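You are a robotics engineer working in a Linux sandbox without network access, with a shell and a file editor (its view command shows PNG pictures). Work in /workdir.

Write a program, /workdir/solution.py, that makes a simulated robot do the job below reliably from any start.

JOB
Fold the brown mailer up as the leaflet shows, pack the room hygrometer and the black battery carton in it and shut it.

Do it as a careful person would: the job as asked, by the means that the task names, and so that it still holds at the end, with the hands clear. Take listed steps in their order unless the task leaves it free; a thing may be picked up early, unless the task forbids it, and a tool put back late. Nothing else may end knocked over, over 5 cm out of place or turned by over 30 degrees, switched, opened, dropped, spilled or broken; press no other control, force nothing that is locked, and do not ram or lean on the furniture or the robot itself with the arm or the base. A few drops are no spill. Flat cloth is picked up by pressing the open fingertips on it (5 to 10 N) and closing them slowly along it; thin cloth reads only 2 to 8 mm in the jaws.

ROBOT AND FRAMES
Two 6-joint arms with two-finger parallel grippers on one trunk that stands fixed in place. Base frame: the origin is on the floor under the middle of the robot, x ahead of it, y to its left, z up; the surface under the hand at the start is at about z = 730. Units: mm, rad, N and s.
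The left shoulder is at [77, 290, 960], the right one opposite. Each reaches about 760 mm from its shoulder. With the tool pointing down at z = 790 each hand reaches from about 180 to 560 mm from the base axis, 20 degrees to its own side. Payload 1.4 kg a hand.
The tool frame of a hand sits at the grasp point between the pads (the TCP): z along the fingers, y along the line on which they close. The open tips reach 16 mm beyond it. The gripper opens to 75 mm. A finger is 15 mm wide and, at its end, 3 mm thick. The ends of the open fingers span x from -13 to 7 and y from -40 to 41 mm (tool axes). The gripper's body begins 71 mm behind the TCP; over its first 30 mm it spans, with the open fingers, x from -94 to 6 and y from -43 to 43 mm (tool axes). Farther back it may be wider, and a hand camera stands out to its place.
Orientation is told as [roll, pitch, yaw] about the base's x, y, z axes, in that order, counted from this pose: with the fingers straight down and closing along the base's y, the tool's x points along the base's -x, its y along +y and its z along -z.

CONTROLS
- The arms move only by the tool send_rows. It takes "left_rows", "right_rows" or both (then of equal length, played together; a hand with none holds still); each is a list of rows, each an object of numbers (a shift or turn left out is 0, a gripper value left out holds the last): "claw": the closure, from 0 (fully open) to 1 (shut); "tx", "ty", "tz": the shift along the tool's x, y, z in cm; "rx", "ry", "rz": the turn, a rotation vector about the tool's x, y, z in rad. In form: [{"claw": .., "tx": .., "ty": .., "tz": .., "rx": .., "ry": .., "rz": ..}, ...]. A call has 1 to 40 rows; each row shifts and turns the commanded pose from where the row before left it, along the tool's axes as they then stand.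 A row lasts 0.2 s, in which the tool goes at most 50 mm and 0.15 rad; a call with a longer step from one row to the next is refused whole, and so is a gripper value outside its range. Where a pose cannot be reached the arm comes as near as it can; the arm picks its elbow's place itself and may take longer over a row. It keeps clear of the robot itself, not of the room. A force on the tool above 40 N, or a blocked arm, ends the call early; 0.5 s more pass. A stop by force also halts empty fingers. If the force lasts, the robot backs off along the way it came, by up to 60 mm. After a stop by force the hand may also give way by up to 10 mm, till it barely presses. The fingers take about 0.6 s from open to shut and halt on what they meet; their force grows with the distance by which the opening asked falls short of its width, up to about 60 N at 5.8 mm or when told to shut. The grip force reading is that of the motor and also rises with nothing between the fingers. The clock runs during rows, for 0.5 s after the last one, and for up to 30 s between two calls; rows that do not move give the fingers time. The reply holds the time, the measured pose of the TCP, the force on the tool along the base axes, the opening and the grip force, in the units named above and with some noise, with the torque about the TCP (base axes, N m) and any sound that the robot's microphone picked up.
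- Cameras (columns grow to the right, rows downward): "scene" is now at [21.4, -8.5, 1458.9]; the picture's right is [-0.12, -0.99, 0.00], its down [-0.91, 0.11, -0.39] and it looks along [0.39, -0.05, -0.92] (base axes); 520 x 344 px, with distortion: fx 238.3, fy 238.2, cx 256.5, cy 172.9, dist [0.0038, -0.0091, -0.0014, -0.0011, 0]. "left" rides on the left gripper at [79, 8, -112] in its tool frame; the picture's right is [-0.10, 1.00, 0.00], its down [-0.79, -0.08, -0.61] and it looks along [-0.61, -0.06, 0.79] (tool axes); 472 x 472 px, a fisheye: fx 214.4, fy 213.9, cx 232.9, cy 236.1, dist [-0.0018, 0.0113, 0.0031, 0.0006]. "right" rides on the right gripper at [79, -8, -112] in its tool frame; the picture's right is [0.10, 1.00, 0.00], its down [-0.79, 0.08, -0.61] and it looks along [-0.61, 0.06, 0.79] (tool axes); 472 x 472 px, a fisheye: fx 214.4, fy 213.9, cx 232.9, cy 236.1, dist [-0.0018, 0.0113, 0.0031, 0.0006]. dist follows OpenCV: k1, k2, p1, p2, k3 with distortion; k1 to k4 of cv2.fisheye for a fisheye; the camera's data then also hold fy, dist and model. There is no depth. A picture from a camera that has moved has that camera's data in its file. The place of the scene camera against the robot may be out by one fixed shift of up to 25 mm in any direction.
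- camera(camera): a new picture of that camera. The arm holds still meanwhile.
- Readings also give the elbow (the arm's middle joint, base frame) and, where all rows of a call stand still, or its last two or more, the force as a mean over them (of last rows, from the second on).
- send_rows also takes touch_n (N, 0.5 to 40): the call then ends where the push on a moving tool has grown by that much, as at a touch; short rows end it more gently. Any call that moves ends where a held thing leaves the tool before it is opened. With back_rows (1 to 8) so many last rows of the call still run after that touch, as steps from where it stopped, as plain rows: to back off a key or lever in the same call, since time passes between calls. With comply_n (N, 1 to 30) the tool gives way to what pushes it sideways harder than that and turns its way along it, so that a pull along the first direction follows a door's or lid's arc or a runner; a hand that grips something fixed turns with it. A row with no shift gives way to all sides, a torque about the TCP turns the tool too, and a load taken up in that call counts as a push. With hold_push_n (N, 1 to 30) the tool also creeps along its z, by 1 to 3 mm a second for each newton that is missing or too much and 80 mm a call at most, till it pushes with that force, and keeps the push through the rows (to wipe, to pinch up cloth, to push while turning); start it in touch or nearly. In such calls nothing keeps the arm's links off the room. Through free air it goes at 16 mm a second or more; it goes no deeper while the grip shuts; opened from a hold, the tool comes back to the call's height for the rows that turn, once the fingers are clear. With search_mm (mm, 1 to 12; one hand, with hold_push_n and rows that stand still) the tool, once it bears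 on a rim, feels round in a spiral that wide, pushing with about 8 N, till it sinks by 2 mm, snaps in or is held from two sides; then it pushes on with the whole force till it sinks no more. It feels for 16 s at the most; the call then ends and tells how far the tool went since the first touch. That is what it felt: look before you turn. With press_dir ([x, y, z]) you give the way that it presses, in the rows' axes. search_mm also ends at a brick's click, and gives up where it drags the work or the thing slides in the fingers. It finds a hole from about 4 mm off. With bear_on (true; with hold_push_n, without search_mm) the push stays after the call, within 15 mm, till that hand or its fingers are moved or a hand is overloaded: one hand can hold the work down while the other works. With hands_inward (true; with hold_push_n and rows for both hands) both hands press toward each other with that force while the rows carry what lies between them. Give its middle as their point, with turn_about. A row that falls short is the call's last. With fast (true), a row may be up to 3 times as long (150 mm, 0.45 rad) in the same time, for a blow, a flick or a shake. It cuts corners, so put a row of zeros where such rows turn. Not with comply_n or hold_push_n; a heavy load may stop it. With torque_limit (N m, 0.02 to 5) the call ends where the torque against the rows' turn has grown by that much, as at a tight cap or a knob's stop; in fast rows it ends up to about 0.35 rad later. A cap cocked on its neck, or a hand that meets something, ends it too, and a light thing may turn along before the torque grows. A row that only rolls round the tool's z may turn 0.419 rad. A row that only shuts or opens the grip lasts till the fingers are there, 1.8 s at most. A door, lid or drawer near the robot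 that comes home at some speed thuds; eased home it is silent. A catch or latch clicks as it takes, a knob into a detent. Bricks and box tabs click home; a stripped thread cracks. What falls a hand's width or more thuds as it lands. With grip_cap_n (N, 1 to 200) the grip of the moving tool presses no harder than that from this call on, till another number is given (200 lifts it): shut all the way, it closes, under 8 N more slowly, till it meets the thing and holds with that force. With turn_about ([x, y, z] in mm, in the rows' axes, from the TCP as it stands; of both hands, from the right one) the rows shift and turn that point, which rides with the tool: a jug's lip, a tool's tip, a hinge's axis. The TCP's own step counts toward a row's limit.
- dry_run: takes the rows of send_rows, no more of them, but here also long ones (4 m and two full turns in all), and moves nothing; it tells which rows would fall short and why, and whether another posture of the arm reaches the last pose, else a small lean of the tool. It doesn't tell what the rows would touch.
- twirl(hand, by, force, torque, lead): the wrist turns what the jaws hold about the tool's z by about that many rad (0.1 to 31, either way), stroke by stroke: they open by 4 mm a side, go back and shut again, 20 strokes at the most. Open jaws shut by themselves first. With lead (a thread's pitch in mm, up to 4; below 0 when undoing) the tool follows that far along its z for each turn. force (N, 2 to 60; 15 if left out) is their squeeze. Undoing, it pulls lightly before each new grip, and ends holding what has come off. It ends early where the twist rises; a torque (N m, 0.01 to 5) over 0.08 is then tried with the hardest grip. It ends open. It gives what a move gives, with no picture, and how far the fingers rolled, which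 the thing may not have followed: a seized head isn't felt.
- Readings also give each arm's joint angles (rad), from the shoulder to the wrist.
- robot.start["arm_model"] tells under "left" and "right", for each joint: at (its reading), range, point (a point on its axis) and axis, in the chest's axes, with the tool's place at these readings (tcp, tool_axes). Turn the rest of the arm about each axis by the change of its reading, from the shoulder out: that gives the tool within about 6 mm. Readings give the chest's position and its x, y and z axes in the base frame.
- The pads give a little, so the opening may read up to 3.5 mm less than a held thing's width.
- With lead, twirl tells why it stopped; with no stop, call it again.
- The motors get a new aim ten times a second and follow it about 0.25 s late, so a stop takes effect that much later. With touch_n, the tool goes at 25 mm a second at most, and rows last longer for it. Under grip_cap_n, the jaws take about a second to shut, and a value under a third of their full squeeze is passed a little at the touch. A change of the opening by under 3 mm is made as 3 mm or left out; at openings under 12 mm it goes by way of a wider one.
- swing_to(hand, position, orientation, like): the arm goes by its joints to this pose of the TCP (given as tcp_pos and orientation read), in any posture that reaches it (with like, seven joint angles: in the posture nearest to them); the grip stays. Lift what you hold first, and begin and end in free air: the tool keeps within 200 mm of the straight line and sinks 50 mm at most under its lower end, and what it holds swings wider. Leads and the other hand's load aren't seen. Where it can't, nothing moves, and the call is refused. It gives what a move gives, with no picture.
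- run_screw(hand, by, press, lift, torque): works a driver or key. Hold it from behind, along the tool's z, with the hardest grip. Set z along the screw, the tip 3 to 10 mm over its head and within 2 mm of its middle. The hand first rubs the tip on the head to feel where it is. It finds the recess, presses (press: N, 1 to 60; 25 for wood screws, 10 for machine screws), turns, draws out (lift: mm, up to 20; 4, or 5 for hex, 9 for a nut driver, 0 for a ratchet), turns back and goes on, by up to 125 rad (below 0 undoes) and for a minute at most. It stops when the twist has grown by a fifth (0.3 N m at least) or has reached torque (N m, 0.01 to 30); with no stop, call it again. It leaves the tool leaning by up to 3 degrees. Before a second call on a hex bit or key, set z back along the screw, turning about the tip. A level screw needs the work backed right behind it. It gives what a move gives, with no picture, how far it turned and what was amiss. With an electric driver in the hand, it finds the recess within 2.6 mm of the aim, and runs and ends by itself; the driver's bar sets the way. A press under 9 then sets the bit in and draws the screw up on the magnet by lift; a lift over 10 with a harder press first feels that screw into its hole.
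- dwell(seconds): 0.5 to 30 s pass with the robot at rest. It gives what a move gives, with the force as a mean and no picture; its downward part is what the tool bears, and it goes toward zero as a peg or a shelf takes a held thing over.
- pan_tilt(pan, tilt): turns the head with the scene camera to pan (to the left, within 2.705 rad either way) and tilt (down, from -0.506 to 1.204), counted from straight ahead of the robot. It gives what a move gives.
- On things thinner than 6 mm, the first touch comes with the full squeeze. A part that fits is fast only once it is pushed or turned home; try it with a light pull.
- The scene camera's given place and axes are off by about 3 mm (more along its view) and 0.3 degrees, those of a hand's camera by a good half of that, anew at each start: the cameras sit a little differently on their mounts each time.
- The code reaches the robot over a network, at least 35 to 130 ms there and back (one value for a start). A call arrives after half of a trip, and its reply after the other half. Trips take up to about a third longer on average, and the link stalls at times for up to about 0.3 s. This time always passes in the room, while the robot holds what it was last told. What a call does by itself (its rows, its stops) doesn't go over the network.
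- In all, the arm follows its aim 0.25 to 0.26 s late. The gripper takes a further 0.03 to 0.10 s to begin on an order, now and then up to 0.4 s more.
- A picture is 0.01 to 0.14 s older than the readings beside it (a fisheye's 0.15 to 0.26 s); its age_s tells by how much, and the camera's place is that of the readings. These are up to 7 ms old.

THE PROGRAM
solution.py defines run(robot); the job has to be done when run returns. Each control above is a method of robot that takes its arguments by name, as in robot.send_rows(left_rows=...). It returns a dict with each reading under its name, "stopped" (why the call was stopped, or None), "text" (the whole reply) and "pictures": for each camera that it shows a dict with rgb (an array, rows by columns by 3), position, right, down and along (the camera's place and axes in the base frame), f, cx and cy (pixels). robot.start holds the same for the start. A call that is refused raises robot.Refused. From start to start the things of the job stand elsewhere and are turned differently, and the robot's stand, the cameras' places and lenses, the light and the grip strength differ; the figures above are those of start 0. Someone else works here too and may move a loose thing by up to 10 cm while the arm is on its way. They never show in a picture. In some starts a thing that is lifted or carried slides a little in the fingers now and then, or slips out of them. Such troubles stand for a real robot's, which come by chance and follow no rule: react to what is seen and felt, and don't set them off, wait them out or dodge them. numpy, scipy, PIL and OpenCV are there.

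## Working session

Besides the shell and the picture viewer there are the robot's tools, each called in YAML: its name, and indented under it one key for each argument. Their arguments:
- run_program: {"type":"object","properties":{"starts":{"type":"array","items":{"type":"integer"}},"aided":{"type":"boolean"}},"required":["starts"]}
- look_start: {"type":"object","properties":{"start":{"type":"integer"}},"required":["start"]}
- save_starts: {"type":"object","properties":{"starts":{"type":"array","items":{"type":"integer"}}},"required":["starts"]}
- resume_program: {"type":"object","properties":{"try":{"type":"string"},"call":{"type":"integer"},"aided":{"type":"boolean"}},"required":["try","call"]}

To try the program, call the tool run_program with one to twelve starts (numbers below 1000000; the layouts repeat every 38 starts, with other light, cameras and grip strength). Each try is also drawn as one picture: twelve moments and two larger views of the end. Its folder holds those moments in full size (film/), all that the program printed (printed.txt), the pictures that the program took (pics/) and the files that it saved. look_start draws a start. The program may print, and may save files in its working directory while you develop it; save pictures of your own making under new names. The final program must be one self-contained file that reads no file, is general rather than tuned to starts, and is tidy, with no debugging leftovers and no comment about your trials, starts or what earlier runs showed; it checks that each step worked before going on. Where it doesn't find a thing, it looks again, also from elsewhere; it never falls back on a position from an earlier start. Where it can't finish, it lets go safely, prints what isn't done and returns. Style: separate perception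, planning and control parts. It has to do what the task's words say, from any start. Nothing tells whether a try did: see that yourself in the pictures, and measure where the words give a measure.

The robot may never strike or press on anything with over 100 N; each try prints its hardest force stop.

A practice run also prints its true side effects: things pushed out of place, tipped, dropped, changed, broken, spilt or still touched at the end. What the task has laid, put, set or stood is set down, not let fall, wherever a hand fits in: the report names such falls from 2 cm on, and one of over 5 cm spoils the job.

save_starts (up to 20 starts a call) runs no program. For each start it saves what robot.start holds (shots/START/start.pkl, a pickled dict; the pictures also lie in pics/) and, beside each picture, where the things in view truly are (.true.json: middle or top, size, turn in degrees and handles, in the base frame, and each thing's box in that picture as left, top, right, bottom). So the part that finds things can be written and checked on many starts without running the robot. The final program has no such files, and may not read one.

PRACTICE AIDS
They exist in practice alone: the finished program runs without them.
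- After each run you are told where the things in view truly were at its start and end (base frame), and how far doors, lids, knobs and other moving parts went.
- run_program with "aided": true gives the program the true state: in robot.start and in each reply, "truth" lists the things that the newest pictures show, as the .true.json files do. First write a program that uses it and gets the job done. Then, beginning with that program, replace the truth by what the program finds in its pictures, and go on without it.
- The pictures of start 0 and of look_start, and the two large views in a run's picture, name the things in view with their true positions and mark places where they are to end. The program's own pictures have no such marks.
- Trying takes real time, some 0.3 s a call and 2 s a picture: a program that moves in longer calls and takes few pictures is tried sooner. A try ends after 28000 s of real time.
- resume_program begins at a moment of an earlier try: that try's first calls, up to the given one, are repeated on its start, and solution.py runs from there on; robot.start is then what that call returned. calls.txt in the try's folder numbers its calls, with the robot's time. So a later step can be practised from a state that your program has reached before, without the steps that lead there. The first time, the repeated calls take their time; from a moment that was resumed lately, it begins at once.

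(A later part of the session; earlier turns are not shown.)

```bash
cd /workdir; cat src/e_control.py src/g_job.py
```

```text
from d_plan import *

# ============================================================================================
# Control: keyframes in the box frame, played on soft joints
# ============================================================================================

JOINT_STIFFNESS = vec(78, 75, 75, 15, 13, 10)
PARKED = {hand: vec(270, 480 * side, 970) for hand, side in SIDE.items()}


class Trouble(Exception):
    """A step did not go as planned."""


def joint_play(points):
    """The dead band of each joint; the shoulder's grows with the lever of the arm's weight."""
    return vec(0.003, 0.003 + norm((points[4] - points[1])[:2]) / 22000, 0.012, 0.011, 0.010, 0.010)


class Arm:
    """What one arm has been told. Its command leads the wanted joint angles by the bend that the
    wanted force causes and by the friction's dead band."""

    def __init__(self, hand, reply):
        self.hand, self.gap, self.tip = hand, OPEN, TIP
        self.restart(*read_pose(reply, hand))

    def restart(self, p, axes):
        self.command = p, axes
        self.q = self.wanted = self.loaded = solve_joints(self.hand, p, axes)
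        self.drift, self.bias, self.force = np.zeros(6), np.zeros(6), NO_FORCE

    def lead(self, q, force, tip):
        p, axes, points, joints = chain(self.hand, q)
        loaded = q + self.bias + np.cross(joints, p + axes @ tip - points) @ force / 1000 / JOINT_STIFFNESS
        self.drift = np.clip(self.drift + (loaded - self.loaded) / 0.002, -1, 1)
        self.wanted, self.loaded, self.force, self.tip = q, loaded, force, tip
        return chain(self.hand, np.clip(loaded + self.drift * joint_play(points), JOINT_LOW + 0.01, JOINT_HIGH - 0.01))[:2]

    def rows_needed(self, p, axes):
        return max(norm(p - self.command[0]) / 49, norm(rotvec_of(self.command[1].T @ axes)) / 0.147)

    def rows_to(self, p, axes, gap, count):
        start, start_axes = self.command
        spin, rows = rotvec_of(start_axes.T @ axes) / count, []
        for k in range(count):
            shift = (start_axes @ turn(spin * k)).T @ (p - start) / count / 10
            rows.append(dict(zip(("tx", "ty", "tz", "rx", "ry", "rz", "claw"), map(float, [*shift, *spin, np.clip(1 - gap / OPEN, 0, 1)]))))
        self.command, self.gap = (p, axes), gap
        return rows


class Rig:
    """The robot, with what is believed about it and about the box."""

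    def __init__(self, robot):
        self.robot, self.reply, self.belief = robot, robot.start, Belief()
        self.arms = {hand: Arm(hand, robot.start) for hand in SIDE}
        self.clicks, self.strength, self.overview, self.first_place = 0, 0.0, None, None
        self.laden, self.ear_creep = None, 4.5

    def in_box(self, hand, q, tip):
        p, axes = self.belief.true_pose(hand, q)
        return self.belief.axes.T @ (p + axes @ tip - self.belief.origin), self.belief.axes.T @ axes

    def where(self, hand, tip=None):
        arm = self.arms[hand]
        return self.in_box(hand, arm.q, arm.tip if tip is None else tip)

    def aim(self, hand, tip=None):
        arm = self.arms[hand]
        return self.in_box(hand, arm.wanted, arm.tip if tip is None else tip)

    def gap(self, hand):
        return self.reply[hand + "_finger_gap"]

    def height(self, hand):
        return self.reply[hand + "_tcp_pos"][2]

    def squeeze(self, hand):
        return self.reply[hand + "_finger_force"]

    def force(self, hand):
        """The force that the hand has been told to push with."""
        return self.belief.axes.T @ self.arms[hand].force

    def torque(self, hand):
        return self.belief.axes.T @ self.reply[hand + "_wrist_torque"]

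    def joints(self, hand, p, axes, tip=TIP):
        axes = self.belief.axes @ axes
        return self.belief.joints_for(hand, self.belief.origin + self.belief.axes @ p - axes @ tip, axes,
                                      self.arms[hand].wanted)

    def joints_near(self, hand, p, axes, tip, q):
        """Joint angles within the limits that bring the tip to p, with the tool a little tilted."""
        def miss(q):
            there, turned_axes = self.in_box(hand, q, tip)
            return np.r_[there - p, 30 * rotvec_of(axes.T @ turned_axes)]

        low, high = self.belief.limits(hand) + vec(0.02, -0.02)[:, None]
        best = least_squares(miss, np.clip(q, low, high), bounds=(low, high), max_nfev=25)
        if norm(best.fun[:3]) > 4 or norm(best.fun[3:]) > 30 * rad(20):
            raise Trouble(f"the {hand} hand cannot reach far enough")
        return best.x

    def reaches(self, hand, key, margin=0.04):
        tip = self.arms[hand].tip if key.tip is None else key.tip
        return bool(joint_margin(self.joints(hand, key.p, key.axes, tip), self.belief.limits(hand)) > margin)

    def plan(self, hand, keys):
        """One state of the arm for each row: joints, force, tip and gap."""
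        arm, states = self.arms[hand], []
        q, force, tip, gap = arm.wanted, arm.force, arm.tip, arm.gap

        def reach(p, axes):
            joints = self.joints(hand, p, axes, tip)
            if joint_margin(joints, self.belief.limits(hand)) > 0.02:
                return joints
            return self.joints_near(hand, p, axes, tip, q if joints is None else joints)

        for key in keys:
            tip = tip if key.tip is None else vec(*key.tip)
            p, axes = self.in_box(hand, q, tip)
            shift = np.zeros(3) if key.p is None else vec(*key.p) - p
            spin = np.zeros(3) if key.axes is None else rotvec_of(axes.T @ key.axes)
            push = np.zeros(3) if key.force is None else self.belief.axes @ vec(*key.force) - force
            widen = 0 if key.gap is None else key.gap - gap
            stride = reach(p + shift, axes @ turn(spin)) - q
            count = key.rows or int(np.ceil(max(0.1, norm(shift) / (35 if key.swing else key.pace), norm(spin) / 0.12,
                                                norm(push) / 5, np.abs(stride).max() / 0.12)))
            for t in np.arange(1, count + 1) / count:
                joints = q + stride * t if key.swing else reach(p + shift * t, axes @ turn(spin * t))
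                states.append((joints, force + push * t, tip, gap + widen * t))
            q, force, gap = q + stride, force + push, gap + widen
        return states

    def play(self, keys, rest=1, carrying=False, **options):
        """Plays keyframes for one or both hands, then rests for some rows. Card that slides in the
        jaws ends a call early, and so does a jolt. Unless something is being carried, the rest is then
        played on; after a stop by force only once, and only if the hands are still on their way."""
        plans = {hand: self.plan(hand, keys[hand]) for hand in keys}
        swinging = [hand for hand in keys if any(key.swing for key in keys[hand])]
        for hand in swinging:
            self.arms[hand].bias, self.belief.residue[hand] = np.zeros(6), np.zeros(6)
        k, length, least, jolts = 0, max(map(len, plans.values())) + rest, 1, int(not swinging)
        while k < length:
            rows, played = {hand: [] for hand in plans}, []
            while k < length and len(played) < 32:
                states = {hand: plan[min(k, len(plan) - 1)] for hand, plan in plans.items()}
                goals = {hand: self.arms[hand].lead(*states[hand][:3]) for hand in plans}
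                count = int(np.ceil(max(least, *(self.arms[hand].rows_needed(*goals[hand]) for hand in plans))))
                for hand in plans:
                    rows[hand] += self.arms[hand].rows_to(*goals[hand], states[hand][3], count)
                k, least = k + 1, 1
                played += [k] * count
            stop = self.send(rows, options)
            if not stop:
                continue
            for hand, arm in self.arms.items():
                if hand in keys or self.reply["stopped"]:
                    arm.command = read_pose(self.reply, hand)
            row = re.search(r"row (\d+)", stop)
            k = min(played[min(int(row[1]), len(played)) - 1] if row else k, length - 1)
            astray = max(norm(chain(hand, plan[min(k, len(plan) - 1)][0])[0] - self.arms[hand].command[0])
                         for hand, plan in plans.items())
            slid = "left the tool" in stop
            if carrying or not (slid or row and jolts and astray < 20):
                for hand in keys:
                    self.arms[hand].restart(*read_pose(self.reply, hand))
                raise Trouble(stop)
            least, jolts, options = 4, jolts - (not slid), {}
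            plans = {hand: plans.get(hand) or self.plan(hand, [Key()]) for hand in SIDE}

    def send(self, rows, options):
        """Returns why the rows were cut short, if they were."""
        self.read(self.robot.send_rows(**{hand + "_rows": rows[hand] for hand in rows}, **options))
        return self.reply["stopped"] or ("a pose was out of reach" if "out of reach" in self.reply["text"] else None)

    def read(self, reply):
        self.reply = reply
        self.clicks += len(re.findall(r"heard:.*click", reply["text"]))
        self.strength = max(self.strength, *map(self.squeeze, SIDE))
        for hand, arm in self.arms.items():
            q = solve_joints(hand, *read_pose(reply, hand))
            arm.q = arm.wanted if q is None else q

    def move(self, hand, *keys, **options):
        self.play({hand: keys}, **options)

    def trim(self, hand, *keys, **options):
        """Moves on from rest in free air, making up for what the arm now lags."""
        arm = self.arms[hand]
        arm.bias = arm.bias + 0.7 * np.clip(arm.wanted - arm.q, -0.02, 0.02)
        self.move(hand, *(keys or [Key()]), **options)

    def follow(self, hand, key, **options):
        """Like trim, under load: it also makes up for what the load bends the arm."""
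        arm = self.arms[hand]
        arm.bias = np.clip(arm.bias + 0.8 * (arm.wanted - arm.q), -0.16, 0.16)
        self.move(hand, key, **options)

    def park(self, *hands):
        """Swings hands out to the sides, where they hide nothing and are in nobody's way."""
        box, keys = self.belief.axes, {}
        for hand in hands:
            p, axes = self.aim(hand, TIP)
            aside = Key(at(hand, 250, min(p[1], -10), max(p[2], 110)), axes, tip=TIP)
            keys[hand] = [hover(box.T @ (PARKED[hand] - self.belief.origin), box.T @ TOOL_DOWN)]
            if self.belief.folds["B"] > 30 and abs(p[0]) < 250 and self.reaches(hand, aside):
                keys[hand].insert(0, aside)
        self.play(keys)

    def home(self, hand):
        """Parks a hand by the robot's own swing, which also tells where its command stands."""
        self.read(self.robot.swing_to(hand=hand, position=PARKED[hand].tolist(), orientation=[0, 0, 0]))
        self.arms[hand].restart(*(read_pose(self.reply, hand) if self.reply["stopped"] else (PARKED[hand], TOOL_DOWN)))

    def picture(self, name):
        return self.robot.camera(camera=name)["pictures"][name]

    def view(self, name, picture):
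        if name not in SIDE:
            return View(picture)
        tcp, axes = read_pose(self.reply, name)
        mount = self.belief.mount
        if mount[name] is None and self.gap(name) > OPEN - 0.6:
            mount[name] = mount_offset(picture, tcp, axes)
        return View(picture, tcp, 0.0 if mount[name] is None else axes @ mount[name])

    def look(self, name, guesses=({},), picture=None, places=None):
        """Updates the belief from a picture, trying each guess at the folds and at the box's place."""
        view = self.view(name, picture or self.picture(name))
        q = self.arms[name].q if name in SIDE else None
        noise = 0.3 if q is None else 1 + norm(self.arms[name].force) / 10
        return self.belief.update(name, view, q, noise, guesses, places or [self.belief.place])

    def see(self, hand, guesses=({},)):
        """Looks with a hand's camera; where the box is not as believed, searches ever farther."""
        picture = self.picture(hand)
        if self.look(hand, guesses, picture):
            return
        self.belief.disturb(12, 4)
        if not self.look(hand, guesses, picture):
            self.search(guesses)
            self.look(hand, guesses, picture)

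    def search(self, guesses=({},)):
        """Finds the box again with the scene camera."""
        picture, here = self.picture("scene"), self.belief.place
        self.belief.disturb(20, 7)
        around = [here + vec(x, y, yaw) for x in range(-100, 101, 50) for y in range(-100, 101, 50) for yaw in (-15, 0, 15)]
        if not (self.look("scene", guesses, picture) or self.look("scene", guesses[:1], picture, around)):
            raise Trouble("the mailer was not found")

    def approach(self, hand, key, *before, guesses=({},)):
        """Swings to a pose in free air and looks from there; follows the box if it has been moved."""
        for _ in range(3):
            self.move(hand, *before, key)
            self.see(hand, guesses)
            if norm(self.where(hand)[0] - key.p) < 20:
                return
            before = ()

    def top_view(self, name, picture, corner, cell, shape):
        if name in SIDE:
            view, error = self.view(name, picture), self.belief.arm_error(name, self.arms[name].q)
        else:
            view, error = View(picture), self.belief.mean[self.belief.ERROR[name]]
        return TopView(view.placed(vec(0, 0, 0, *error)), view.rgb, corner, cell, shape)

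    def table(self):
        top = self.top_view("scene", self.overview, *WHOLE_TABLE)
        return Table(top, placed(BLANK, self.first_place))
from f_steps import *

# ============================================================================================
# The job: its stages, their checks and the way back from trouble
# ============================================================================================


class Job:
    def __init__(self, rig):
        self.rig, self.done = rig, []
        self.first_hand, self.wall_hand = "left", None

    @property
    def folds(self):
        return self.rig.belief.folds

    def better_place(self, needs, slack=5.0):
        """Where the box should go for the next step; None if it lies well enough."""
        table, belief = self.rig.table(), self.rig.belief
        cost, place = needs.best_place(table, belief)
        return place if needs.cost_here(table, belief) > cost + slack else None

    def shift(self, needs, *holders):
        for _ in range(3):
            place = self.better_place(needs)
            if place is None:
                return
            if len(holders) == 1:
                self.rig.park(OTHER[holders[0]])
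            carry(self.rig, holders, place)

    def lay_out(self, hand, slack=5.0):
        """Drags the blank to where this hand can work on the front wall."""
        for _ in range(8):
            place = self.better_place(pinch_needs(hand), slack)
            if place is None:
                break
            drag(self.rig, *next_drag(self.rig.belief, self.rig.table(), place))
        self.rig.park(OTHER[hand])

    def survey(self):
        rig = self.rig
        rig.park(*SIDE)
        for tilt in (1.1, 0.95, 1.2):
            rig.robot.pan_tilt(pan=0, tilt=tilt)
            rig.overview = rig.picture("scene")
            guesses = blank_guesses(rig.top_view("scene", rig.overview, *WHOLE_TABLE))
            rig.belief.move_to(guesses[0], 25, 4)
            if rig.look("scene", picture=rig.overview, places=guesses):
                rig.first_place = rig.belief.place
                return
        raise Trouble("the mailer was not found")

    def raise_front(self):
        rig = self.rig
        costs = {hand: pinch_needs(hand).best_place(rig.table(), rig.belief)[0] for hand in SIDE}
        hand = self.first_hand = min(costs, key=costs.get)
        for _ in range(6):
            self.lay_out(hand)
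            if pinch_front(rig, hand) > 55:
                return
        raise Trouble("the front wall does not stay up")

    def set_front(self):
        if self.folds["F"] < 55:
            self.raise_front()
        for least in (77, 75, 72):
            self.lay_out(self.first_hand, 25)
            if press_front(self.rig, self.first_hand) > least:
                return
        raise Trouble("the front wall does not stay up")

    def fold_ears(self, hand, last):
        rig, holder = self.rig, OTHER[hand]
        rig.park(hand)
        hold_front(rig, holder)
        self.shift(ear_needs(hand), holder)
        for name, fold in (("fe", fold_front_ear), ("be", fold_back_ear)):
            if not any(self.folds[hand[0] + name] > 78 or fold(rig, hand) > 78 for _ in range(3)):
                raise Trouble("an ear does not stay folded")
        self.shift(raise_needs() if last else ear_needs(holder), holder)
        leave_front(rig, holder)

    def first_ears(self):
        self.fold_ears(OTHER[self.first_hand], False)

    def second_ears(self):
        self.fold_ears(self.first_hand, True)

    def first_wall(self):
        rig, hand = self.rig, OTHER[self.first_hand]
        rig.park(OTHER[hand])
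        hold_back_ear(rig, hand)
        turn_back(rig, hand)
        while self.folds["B"] < self.folds["F"] - 3:
            hand = OTHER[hand]
            hold_back_ear(rig, hand)
            self.shift(roll_needs(), hand, OTHER[hand])
            let_go(rig, OTHER[hand])
            turn_back(rig, hand)
        clamp_height = clamp_ears(rig, OTHER[hand])
        roll_wall(rig, hand)
        seat_wall(rig, hand, clamp_height)
        self.wall_hand = hand
        leave_wall(rig, hand)
        let_go(rig, OTHER[hand], 100)

    def second_wall(self):
        rig, hand = self.rig, OTHER[self.wall_hand]
        hold_wall(rig, self.wall_hand)
        self.shift(roll_needs(), self.wall_hand)
        roll_wall(rig, hand)
        seat_wall(rig, hand)
        leave_wall(rig, hand)
        self.shift(shut_needs(), self.wall_hand)
        leave_wall(rig, self.wall_hand)

    def pack(self, item):
        rig = self.rig
        for _ in range(5):
            rig.park(*SIDE)
            rig.search()
            spot = find_item(rig, item)
            target = in_box_frame(rig.belief, spot)
            hand = "left" if target[0] < 0 else "right"
            if lies_inside(item, target):
                return
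            if abs(target[0]) < HALF_LENGTH and abs(target[1]) < HALF_WIDTH:
                nudge(rig, hand, item, target)
            else:
                put_in(rig, hand, item, pick(rig, hand, item, spot))
        raise Trouble(f"the {item.name} does not lie in the box")

    def pack_hygrometer(self):
        self.pack(HYGROMETER)

    def pack_carton(self):
        self.pack(CARTON)

    def fold_wings(self):
        rig = self.rig
        rig.park(*SIDE)
        for hand in ("right", "left"):
            hold_lid(rig, OTHER[hand])
            if not any(self.folds[hand[0] + "w"] > 80 or fold_wing(rig, hand) > 80 for _ in range(3)):
                raise Trouble("a wing does not stay folded")
            let_go(rig, OTHER[hand], 80)
            rig.park("left")

    def shut(self):
        rig = self.rig
        hold_wing(rig, "left")
        crease_tuck(rig, "right")
        wedge_tuck(rig, "right")
        leave_wing(rig, "left")
        if close_lid(rig, "right") < 79:
            raise Trouble("the lid does not stay shut")
        rig.park(*SIDE)

    STAGES = [
        (survey, "finding the mailer", []),
        (raise_front, "raising the front wall", ["F"]),
        (set_front, "setting the front wall upright", ["F"]),
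        (first_ears, "folding the ears of one side", ["F", "lfe", "lbe", "rfe", "rbe"]),
        (second_ears, "folding the ears of the other side", ["F", "lfe", "lbe", "rfe", "rbe"]),
        (first_wall, "rolling one side wall", ["B", "lo", "ro"]),
        (second_wall, "rolling the other side wall", ["lo", "ro"]),
        (pack_hygrometer, "packing the hygrometer", ["L"]),
        (pack_carton, "packing the battery carton", ["L"]),
        (fold_wings, "folding the lid's wings", ["L", "lw", "rw"]),
        (shut, "shutting the lid", ["L", "T"]),
    ]

    def attempt(self, stage, title, unsure):
        """Runs a stage; after trouble the hands draw back and it starts again from what is then seen."""
        for again in range(4):
            try:
                if again and unsure:
                    take_stock(self.rig, unsure)
                stage(self)
                return True
            except (Trouble, self.rig.robot.Refused) as trouble:
                self.report(f"Trouble in {title}: {trouble}")
            for hand in sorted(SIDE, key=lambda hand: self.rig.gap(hand) < 12 and self.rig.squeeze(hand) > 20):
                withdraw(self.rig, hand)
        return False

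    report = staticmethod(print)

    def run(self):
        for stage, title, unsure in self.STAGES:
            if title not in self.done:
                if not self.attempt(stage, title, unsure):
                    break
                self.done.append(title)
        undone = [title for _, title, _ in self.STAGES if title not in self.done]
        self.report("Not done: " + "; ".join(undone) if undone else "The mailer is folded, packed and shut.")


def run(robot):
    Job(Rig(robot)).run()
```

```bash
cd /workdir; sed -n 1,300p src/f_steps.py
```

```text
from e_control import *

# ============================================================================================
# Control: the single moves of the job
# ============================================================================================


def grip(rig, hand, thinnest=0.6, thickest=4.5):
    """Shuts the jaws with their full force and checks that they hold card."""
    for attempt in range(4):
        if rig.gap(hand) < thickest and rig.squeeze(hand) > 0.8 * rig.strength:
            break
        if attempt % 2:
            rig.move(hand, Key(gap=thickest + 5, rows=2))
        elif rig.gap(hand) < thickest:
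            rig.move(hand, Key(gap=0), grip_cap_n=25)
        rig.move(hand, Key(gap=0), rest=3, grip_cap_n=200)
    if not thinnest < rig.gap(hand) < thickest:
        raise Trouble(f"the {hand} hand missed its grip")


def let_go(rig, hand, by=70, gap=40):
    p, axes = rig.aim(hand)
    rig.move(hand, Key(force=NO_FORCE), Key(gap=gap, rows=3), Key(p - axes[:, 2] * by), Key(gap=OPEN, rows=2),
             grip_cap_n=200)


def withdraw(rig, hand):
    """Frees a hand from wherever it is and parks it, by whichever moves work."""
    def release():
        if rig.laden == hand and rig.gap(hand) > 30:
            p = rig.aim(hand, TIP)[0]
            clear = set_down_key(hand, 0, p[2]).p if abs(p[0]) < HALF_LENGTH else at(hand, max(190, abs(p[0])), *p[1:])
            rig.move(hand, Key(clear, tip=TIP))
            set_down(rig, hand, clear)
        let_go(rig, hand, 60, min(OPEN, rig.gap(hand) + (14 if rig.laden == hand else 40)))

    def rise():
        p = rig.aim(hand, TIP)[0]
        rig.move(hand, Key(p + max(20, 110 - p[2]) * UP, force=NO_FORCE, tip=TIP))

    away = norm(read_pose(rig.reply, hand)[0] - PARKED[hand]) > 60
    for step in [release, rise, lambda: rig.park(hand)] * int(away) + [lambda: rig.home(hand)]:
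        try:
            step()
        except (Trouble, rig.robot.Refused):
            continue
    rig.laden = None if rig.laden == hand else rig.laden


def fold_choices(name):
    """The ways in which a fold may lie; a side wall counts as one."""
    if name[1:] != "o":
        return [{name: angle} for angle in (0, 15, 32, 50, 70, 89)]
    states = (0, 0, 0), (20, 5, 5), (45, 20, 20), (50, 48, 50), (70, 60, 70), (90, 82, 98)
    return [dict(zip((name, name[0] + "t", name[0] + "i"), angles)) for angles in states]


def overlook(rig, hand, x, y):
    """Holds a hand's camera high over a spot of the table."""
    box = rig.belief.axes
    rig.move(hand, hover(box.T @ (vec(x, y, 940) - rig.belief.origin), box.T @ TOOL_DOWN, np.zeros(3)), rest=2)


def take_stock(rig, names):
    """Finds the box again and measures these folds afresh, from above."""
    def doubt(name):
        rig.belief.expect(8, **{fold: rig.belief.folds[fold] for fold in fold_choices(name)[0]})

    for name in names:
        doubt(name)
    rig.search()
    for hand, side in SIDE.items():
        overlook(rig, hand, 300, np.clip(rig.belief.place[1] + 110 * side, -200, 200))
        picture = rig.picture(hand)
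        for name in names:
            if name[0] != OTHER[hand][0]:
                doubt(name)
                rig.look(hand, [{}, *fold_choices(name)], picture)
        rig.park(hand)


def measure(rig, hand, name, *angles):
    """The angle of a fold, which should lie near one of these."""
    rig.belief.expect(7, **{name: angles[0]})
    rig.see(hand, [{name: angle} for angle in angles])
    return rig.belief.folds[name]


def drag(rig, grips, place):
    """Slides the flat blank to a place, between two fingertips that stand on the table at its rim."""
    belief, down = rig.belief, -6 * UP
    nooks = {hand: nook for hand, (nook, _) in grips.items()}
    starts = {hand: nook.spot - 20 * nook.way for hand, nook in nooks.items()}
    squeeze = {hand: 3 * unit(nooks[OTHER[hand]].spot - nook.spot) for hand, nook in nooks.items()}
    before = belief.place
    rig.play({hand: [hover(starts[hand] + 70 * UP, axes)] for hand, (_, axes) in grips.items()})
    for hand in SIDE:
        rig.see(hand)
    if norm(belief.place - before) > 25:
        return
    rig.play({hand: [Key(start + 12 * UP, gap=0), Key(start, rows=2), Key(force=down)] for hand, start in starts.items()}, rest=2)
    spots = {hand: nook.spot + rig.where(hand)[0][2] * UP for hand, nook in nooks.items()}
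    rig.play({hand: [Key(spots[hand], force=down + squeeze[hand] + 1.5 * nook.way, rows=5),
                     *slide_keys(belief, place, spots[hand], axes, down + squeeze[hand], 2.5)]
              for hand, (nook, axes) in grips.items()}, rest=2)
    goals = {hand: rig.aim(hand)[0] for hand in SIDE}
    for _ in range(3):
        lags = {hand: (goal - rig.where(hand)[0]) * vec(1, 1, 0) for hand, goal in goals.items()}
        if max(map(norm, lags.values())) > 6:
            rig.play({hand: [Key(rig.aim(hand)[0] + lag, pace=8)] for hand, lag in lags.items()}, rest=2)
    belief.move_to(place, 10, 4)
    ends = {hand: rig.where(hand)[0] * vec(1, 1, 0) - 7 * nook.way for hand, nook in nooks.items()}
    rig.play({hand: [Key(end, force=-2 * UP, rows=3), Key(end + 70 * UP, force=NO_FORCE), Key(gap=OPEN, rows=2)]
              for hand, end in ends.items()})
    for hand in SIDE:
        rig.see(hand)


def carry(rig, hands, place):
    """Slides the box that these hands hold to a place."""
    rig.play({hand: [Key(force=NO_FORCE, rows=2), *slide_keys(rig.belief, place, *rig.aim(hand)),
                     Key(force=rig.force(hand), rows=2)] for hand in hands}, rest=2)
    rig.belief.move_to(place, 6, 3)
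    rig.see(hands[0])


def pinch_front(rig, hand):
    """One fingertip pins the blank at the front crease; the other takes the front wall's free edge
    and levers it up. The first time this only sets the crease; then the wall is gripped and raised."""
    u, angle, lean = -70 * SIDE[hand], rig.belief.folds["F"], -4
    edge, axes = front_point(u, WALL, angle) * vec(1, 1, 0), pinch_axes(hand, lean)
    gap = WALL * np.cos(rad(angle)) + 5

    def inner(gap):
        return finger(axes, gap, Y, 6)

    rig.approach(hand, hover(edge - 14 * Y + 30 * UP, axes, finger(axes, OPEN, -Y, 6)))
    rig.trim(hand, Key(edge - 8 * Y + 12 * UP, gap=gap, tip=finger(axes, gap, -Y, 6)))
    rig.move(hand, Key(edge - 8 * Y, rows=2), Key(force=-6 * UP, rows=2), Key(edge + 9 * Y, force=5 * Y - 6 * UP, rows=4),
             Key(force=5 * Y - 22 * UP), Key(force=-22 * UP, rows=1))
    while lean < 3 and rig.torque(hand)[0] < -0.1:
        lean += 0.6
        rig.move(hand, Key(axes=pinch_axes(hand, lean)))
    rig.move(hand, Key(gap=0, rows=1), grip_cap_n=7)
    tip, leaning = inner(rig.gap(hand)), pinch_axes(hand, lean + 42)
    pivot = rig.aim(hand, tip)[0]
    rig.move(hand, Key(pivot, pinch_axes(hand, lean + 3), tip=tip, rows=2), rest=0)
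    rig.move(hand, Key(pivot, pinch_axes(hand, lean + 10), rows=3), rest=0, grip_cap_n=17)
    rig.move(hand, Key(pivot, leaning, -18 * UP), rest=0)
    if angle < 9:
        rig.move(hand, Key(pivot, force=-12 * UP, gap=OPEN, tip=inner(OPEN), rows=2), Key(pivot + 20 * UP, force=NO_FORCE),
                 Key(pivot + 45 * UP, pinch_axes(hand, 5)), grip_cap_n=200)
        rig.belief.disturb(12, 2)
        return measure(rig, hand, "F", 12, 0, 24)
    depth = WALL * np.sin(rad(angle)) - 1

    def closing(gap):
        p = front_point(pivot[0], WALL - np.hypot(gap, depth), lean + 45 + deg(np.arctan2(depth, gap)), CARD / 2)
        return Key(p, leaning, -7 * UP, gap, inner(gap), rows=2)

    rig.move(hand, Key(force=-10 * UP, gap=54, tip=inner(54), rows=2))
    rig.move(hand, *map(closing, (42, 30, 20, 12, 6, 0)), rest=8, grip_cap_n=200)
    rig.move(hand, Key(front_point(u, WALL - depth, 105), pinch_axes(hand, 15)),
             Key(front_point(u, WALL - depth, 85), pinch_axes(hand, 0), -2 * UP), Key(gap=50, rows=2),
             Key(front_point(u, 85, 90), force=NO_FORCE), Key(gap=OPEN, rows=1))
    rig.belief.disturb(12, 3)
    return measure(rig, hand, "F", 70, 50, 30, 10)


def hold_front(rig, hand):
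    v = front_point(0, WALL / 2, rig.belief.folds["F"])[1]
    above = front_grip(hand, v, 95)
    rig.approach(hand, hover(above.p, above.axes))
    rig.trim(hand, Key(front_grip(hand, v).p, gap=60))
    rig.move(hand, Key(front_grip(hand).p, gap=0, rows=5), rest=3, grip_cap_n=200)
    grip(rig, hand)
    rig.move(hand, Key(force=-8 * UP))
    rig.belief.expect(4, F=89)
    rig.belief.disturb(3, 1)


def leave_front(rig, hand):
    p = rig.aim(hand)[0]
    rig.move(hand, Key(force=NO_FORCE), Key(p - 8 * Y, gap=50, rows=3), Key(p - 10 * Y + 70 * UP), Key(gap=OPEN, rows=1))
    rig.belief.disturb(4, 1)
    measure(rig, hand, "F", 78, 70, 86)


def press_front(rig, hand):
    """One fingertip pins the bottom while the other bends the front wall in as far as it goes."""
    edge = front_point(0, WALL, rig.belief.folds["F"])
    v = min(-24, edge[1] + 74 - 0.27 * edge[2])

    def key(*how, back=0):
        return front_press_key(hand, v, *how, back=back)

    above = key(15, OPEN, back=55)
    rig.approach(hand, hover(above.p, above.axes, above.tip))
    lean = next((lean for lean in (42, 39, 36, 33) if rig.reaches(hand, key(lean, 56))), 30)
    rig.trim(hand, key(15, OPEN, back=8), key(15, OPEN), key(15, OPEN, -16 * UP), key(30, 68, -18 * UP),
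             key(lean, 56, 2 * Y - 20 * UP), rest=0)
    with suppress(Trouble):
        rig.move(hand, key(lean, 40, 4 * Y - 20 * UP), key(lean, 28, 5 * Y - 20 * UP),
                 key(lean, 0.42 * (v + HALF_WIDTH) - 3, 6 * Y - 20 * UP), rest=8, carrying=True)
    rig.move(hand, key(lean, 45, -14 * UP), key(25, 70, -12 * UP), key(10, OPEN, -8 * UP), key(10, OPEN), key(5, OPEN, back=80))
    rig.belief.disturb(5, 2)
    return measure(rig, hand, "F", 78, 70, 86)


def tilted(rig, hand, angle, force):
    """The held box tilted about its bottom edge on this hand's side."""
    return turned(*rig.aim(hand), at(hand, HALF_LENGTH, 0, 0), about(-SIDE[hand] * Y, angle), -force * UP)


def reach_under(rig, hand, u, v, axes):
    """The other hand tilts the box while this hand's shut fingers slip under a flap, up to (u, v)."""
    holder = OTHER[hand]
    rig.approach(hand, hover(at(hand, u + 45, v, 55), axes))
    rig.trim(hand, Key(at(hand, u + 50, v, 45), gap=0, rows=3))
    level = Key(*rig.aim(holder), rig.force(holder))
    rig.move(hand, Key(at(hand, u + 55, v, 22)), rest=0)
    rig.move(holder, tilted(rig, holder, 9, 3), rest=2)
    rig.move(hand, Key(at(hand, u + 30, v, 13)), Key(at(hand, u, v, 11)), rest=2)
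    rig.move(holder, level)


def fold_front_ear(rig, hand):
    name, folds = hand[0] + "fe", rig.belief.folds
    first = min(folds[name], 90) - 20
    above = front_ear_key(hand, folds, first, height=110)
    rig.approach(hand, hover(above.p, above.axes))
    folds = rig.belief.folds
    rig.move(hand, Key(front_ear_key(hand, folds, first).p, gap=0))
    rig.move(hand, *(front_ear_key(hand, folds, angle, 1) for angle in np.linspace(first + 20, 168, 9)), rest=2)
    rig.move(hand, *(front_ear_key(hand, folds, angle) for angle in (142, 116, 90, 64)))
    rig.move(hand, Key(rig.aim(hand)[0] + at(hand, 15, 0, 80)), Key(gap=OPEN, rows=2))
    return measure(rig, hand, name, 90, 60, 30, 0)


def fold_back_ear(rig, hand):
    """Folds the ear while the back wall still lies flat."""
    name, folds = hand[0] + "be", rig.belief.folds
    start = back_ear_key(hand, folds, max(25, folds[name] - 20))
    if folds[name] < 30:
        reach_under(rig, hand, 143, HALF_WIDTH + 25, start.axes)
    else:
        rig.approach(hand, hover(start.p + at(hand, 45, 0, 40), start.axes))
        rig.trim(hand, Key(start.p + at(hand, 30, 0, 0), gap=0))
    rig.move(hand, start, *(back_ear_key(hand, folds, angle, 1.5) for angle in np.linspace(max(25, folds[name]), 168, 8)),
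             back_ear_key(hand, folds, 168, 3), rest=2)
    rig.move(hand, *(back_ear_key(hand, folds, angle) for angle in (140, 115, 90, 65)), Key(at(hand, 135, 90, 100)),
             Key(gap=OPEN, rows=2))
    return measure(rig, hand, name, 88, 60, 30, 0)


def hold_back_ear(rig, hand):
    def above(lean):
        key = back_ear_grip(hand, rig.belief.folds, lean)
        return hover(key.p + 42 * UP, key.axes, key.tip)

    leans = max(-12, rig.belief.folds["B"] - 55) + np.arange(0, 30, 2)
    lean = next((lean for lean in leans if rig.reaches(hand, above(lean), 0.1)), leans[-1])
    rig.approach(hand, above(lean))
    folds, name = rig.belief.folds, hand[0] + "be"
    rig.trim(hand, Key(back_ear_grip(hand, folds, lean).p, gap=50),
             Key(back_ear_grip(hand, {**folds, name: 90}, lean).p, gap=10, rows=4))
    grip(rig, hand)
    rig.move(hand, Key(force=-8 * UP))
    rig.belief.expect(4, **{name: 91})


def turn_back(rig, hand):
    """Raises the back wall by its held ear, as far toward the front wall's angle as the arm can go."""
    angle, last, keys = rig.belief.folds["B"], rig.belief.folds["F"], []
    for goal in np.linspace(angle, last, int(abs(last - angle) / 5) + 2)[1:]:
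        key = back_key(rig, hand, goal)
        key.tip = rig.arms[hand].tip
        if goal > angle + 50 or ease(rig.belief, rig.belief.place, hand, key) < 10:
            break
        keys.append((goal, key))
    if not keys:
        raise Trouble("the back wall is out of reach")
    rig.move(hand, *(key for _, key in keys), rest=2)
    rig.belief.expect(4, B=keys[-1][0])
    rig.belief.disturb(5, 2)


def back_key(rig, hand, angle):
    """The hand that holds a back ear, once it has turned the back wall to this angle."""
    return turned(*rig.aim(hand), HALF_WIDTH * Y, about(X, angle - rig.belief.folds["B"]))


def look_along(rig, hand, guesses=({},)):
    view = side_view(hand)
    rig.approach(hand, view, Key(view.p, view.axes, tip=TIP, pace=35), guesses=guesses)


def match_back(rig, hand):
    """Leans the held back wall a little farther out than the front wall, watched by the other hand's
```

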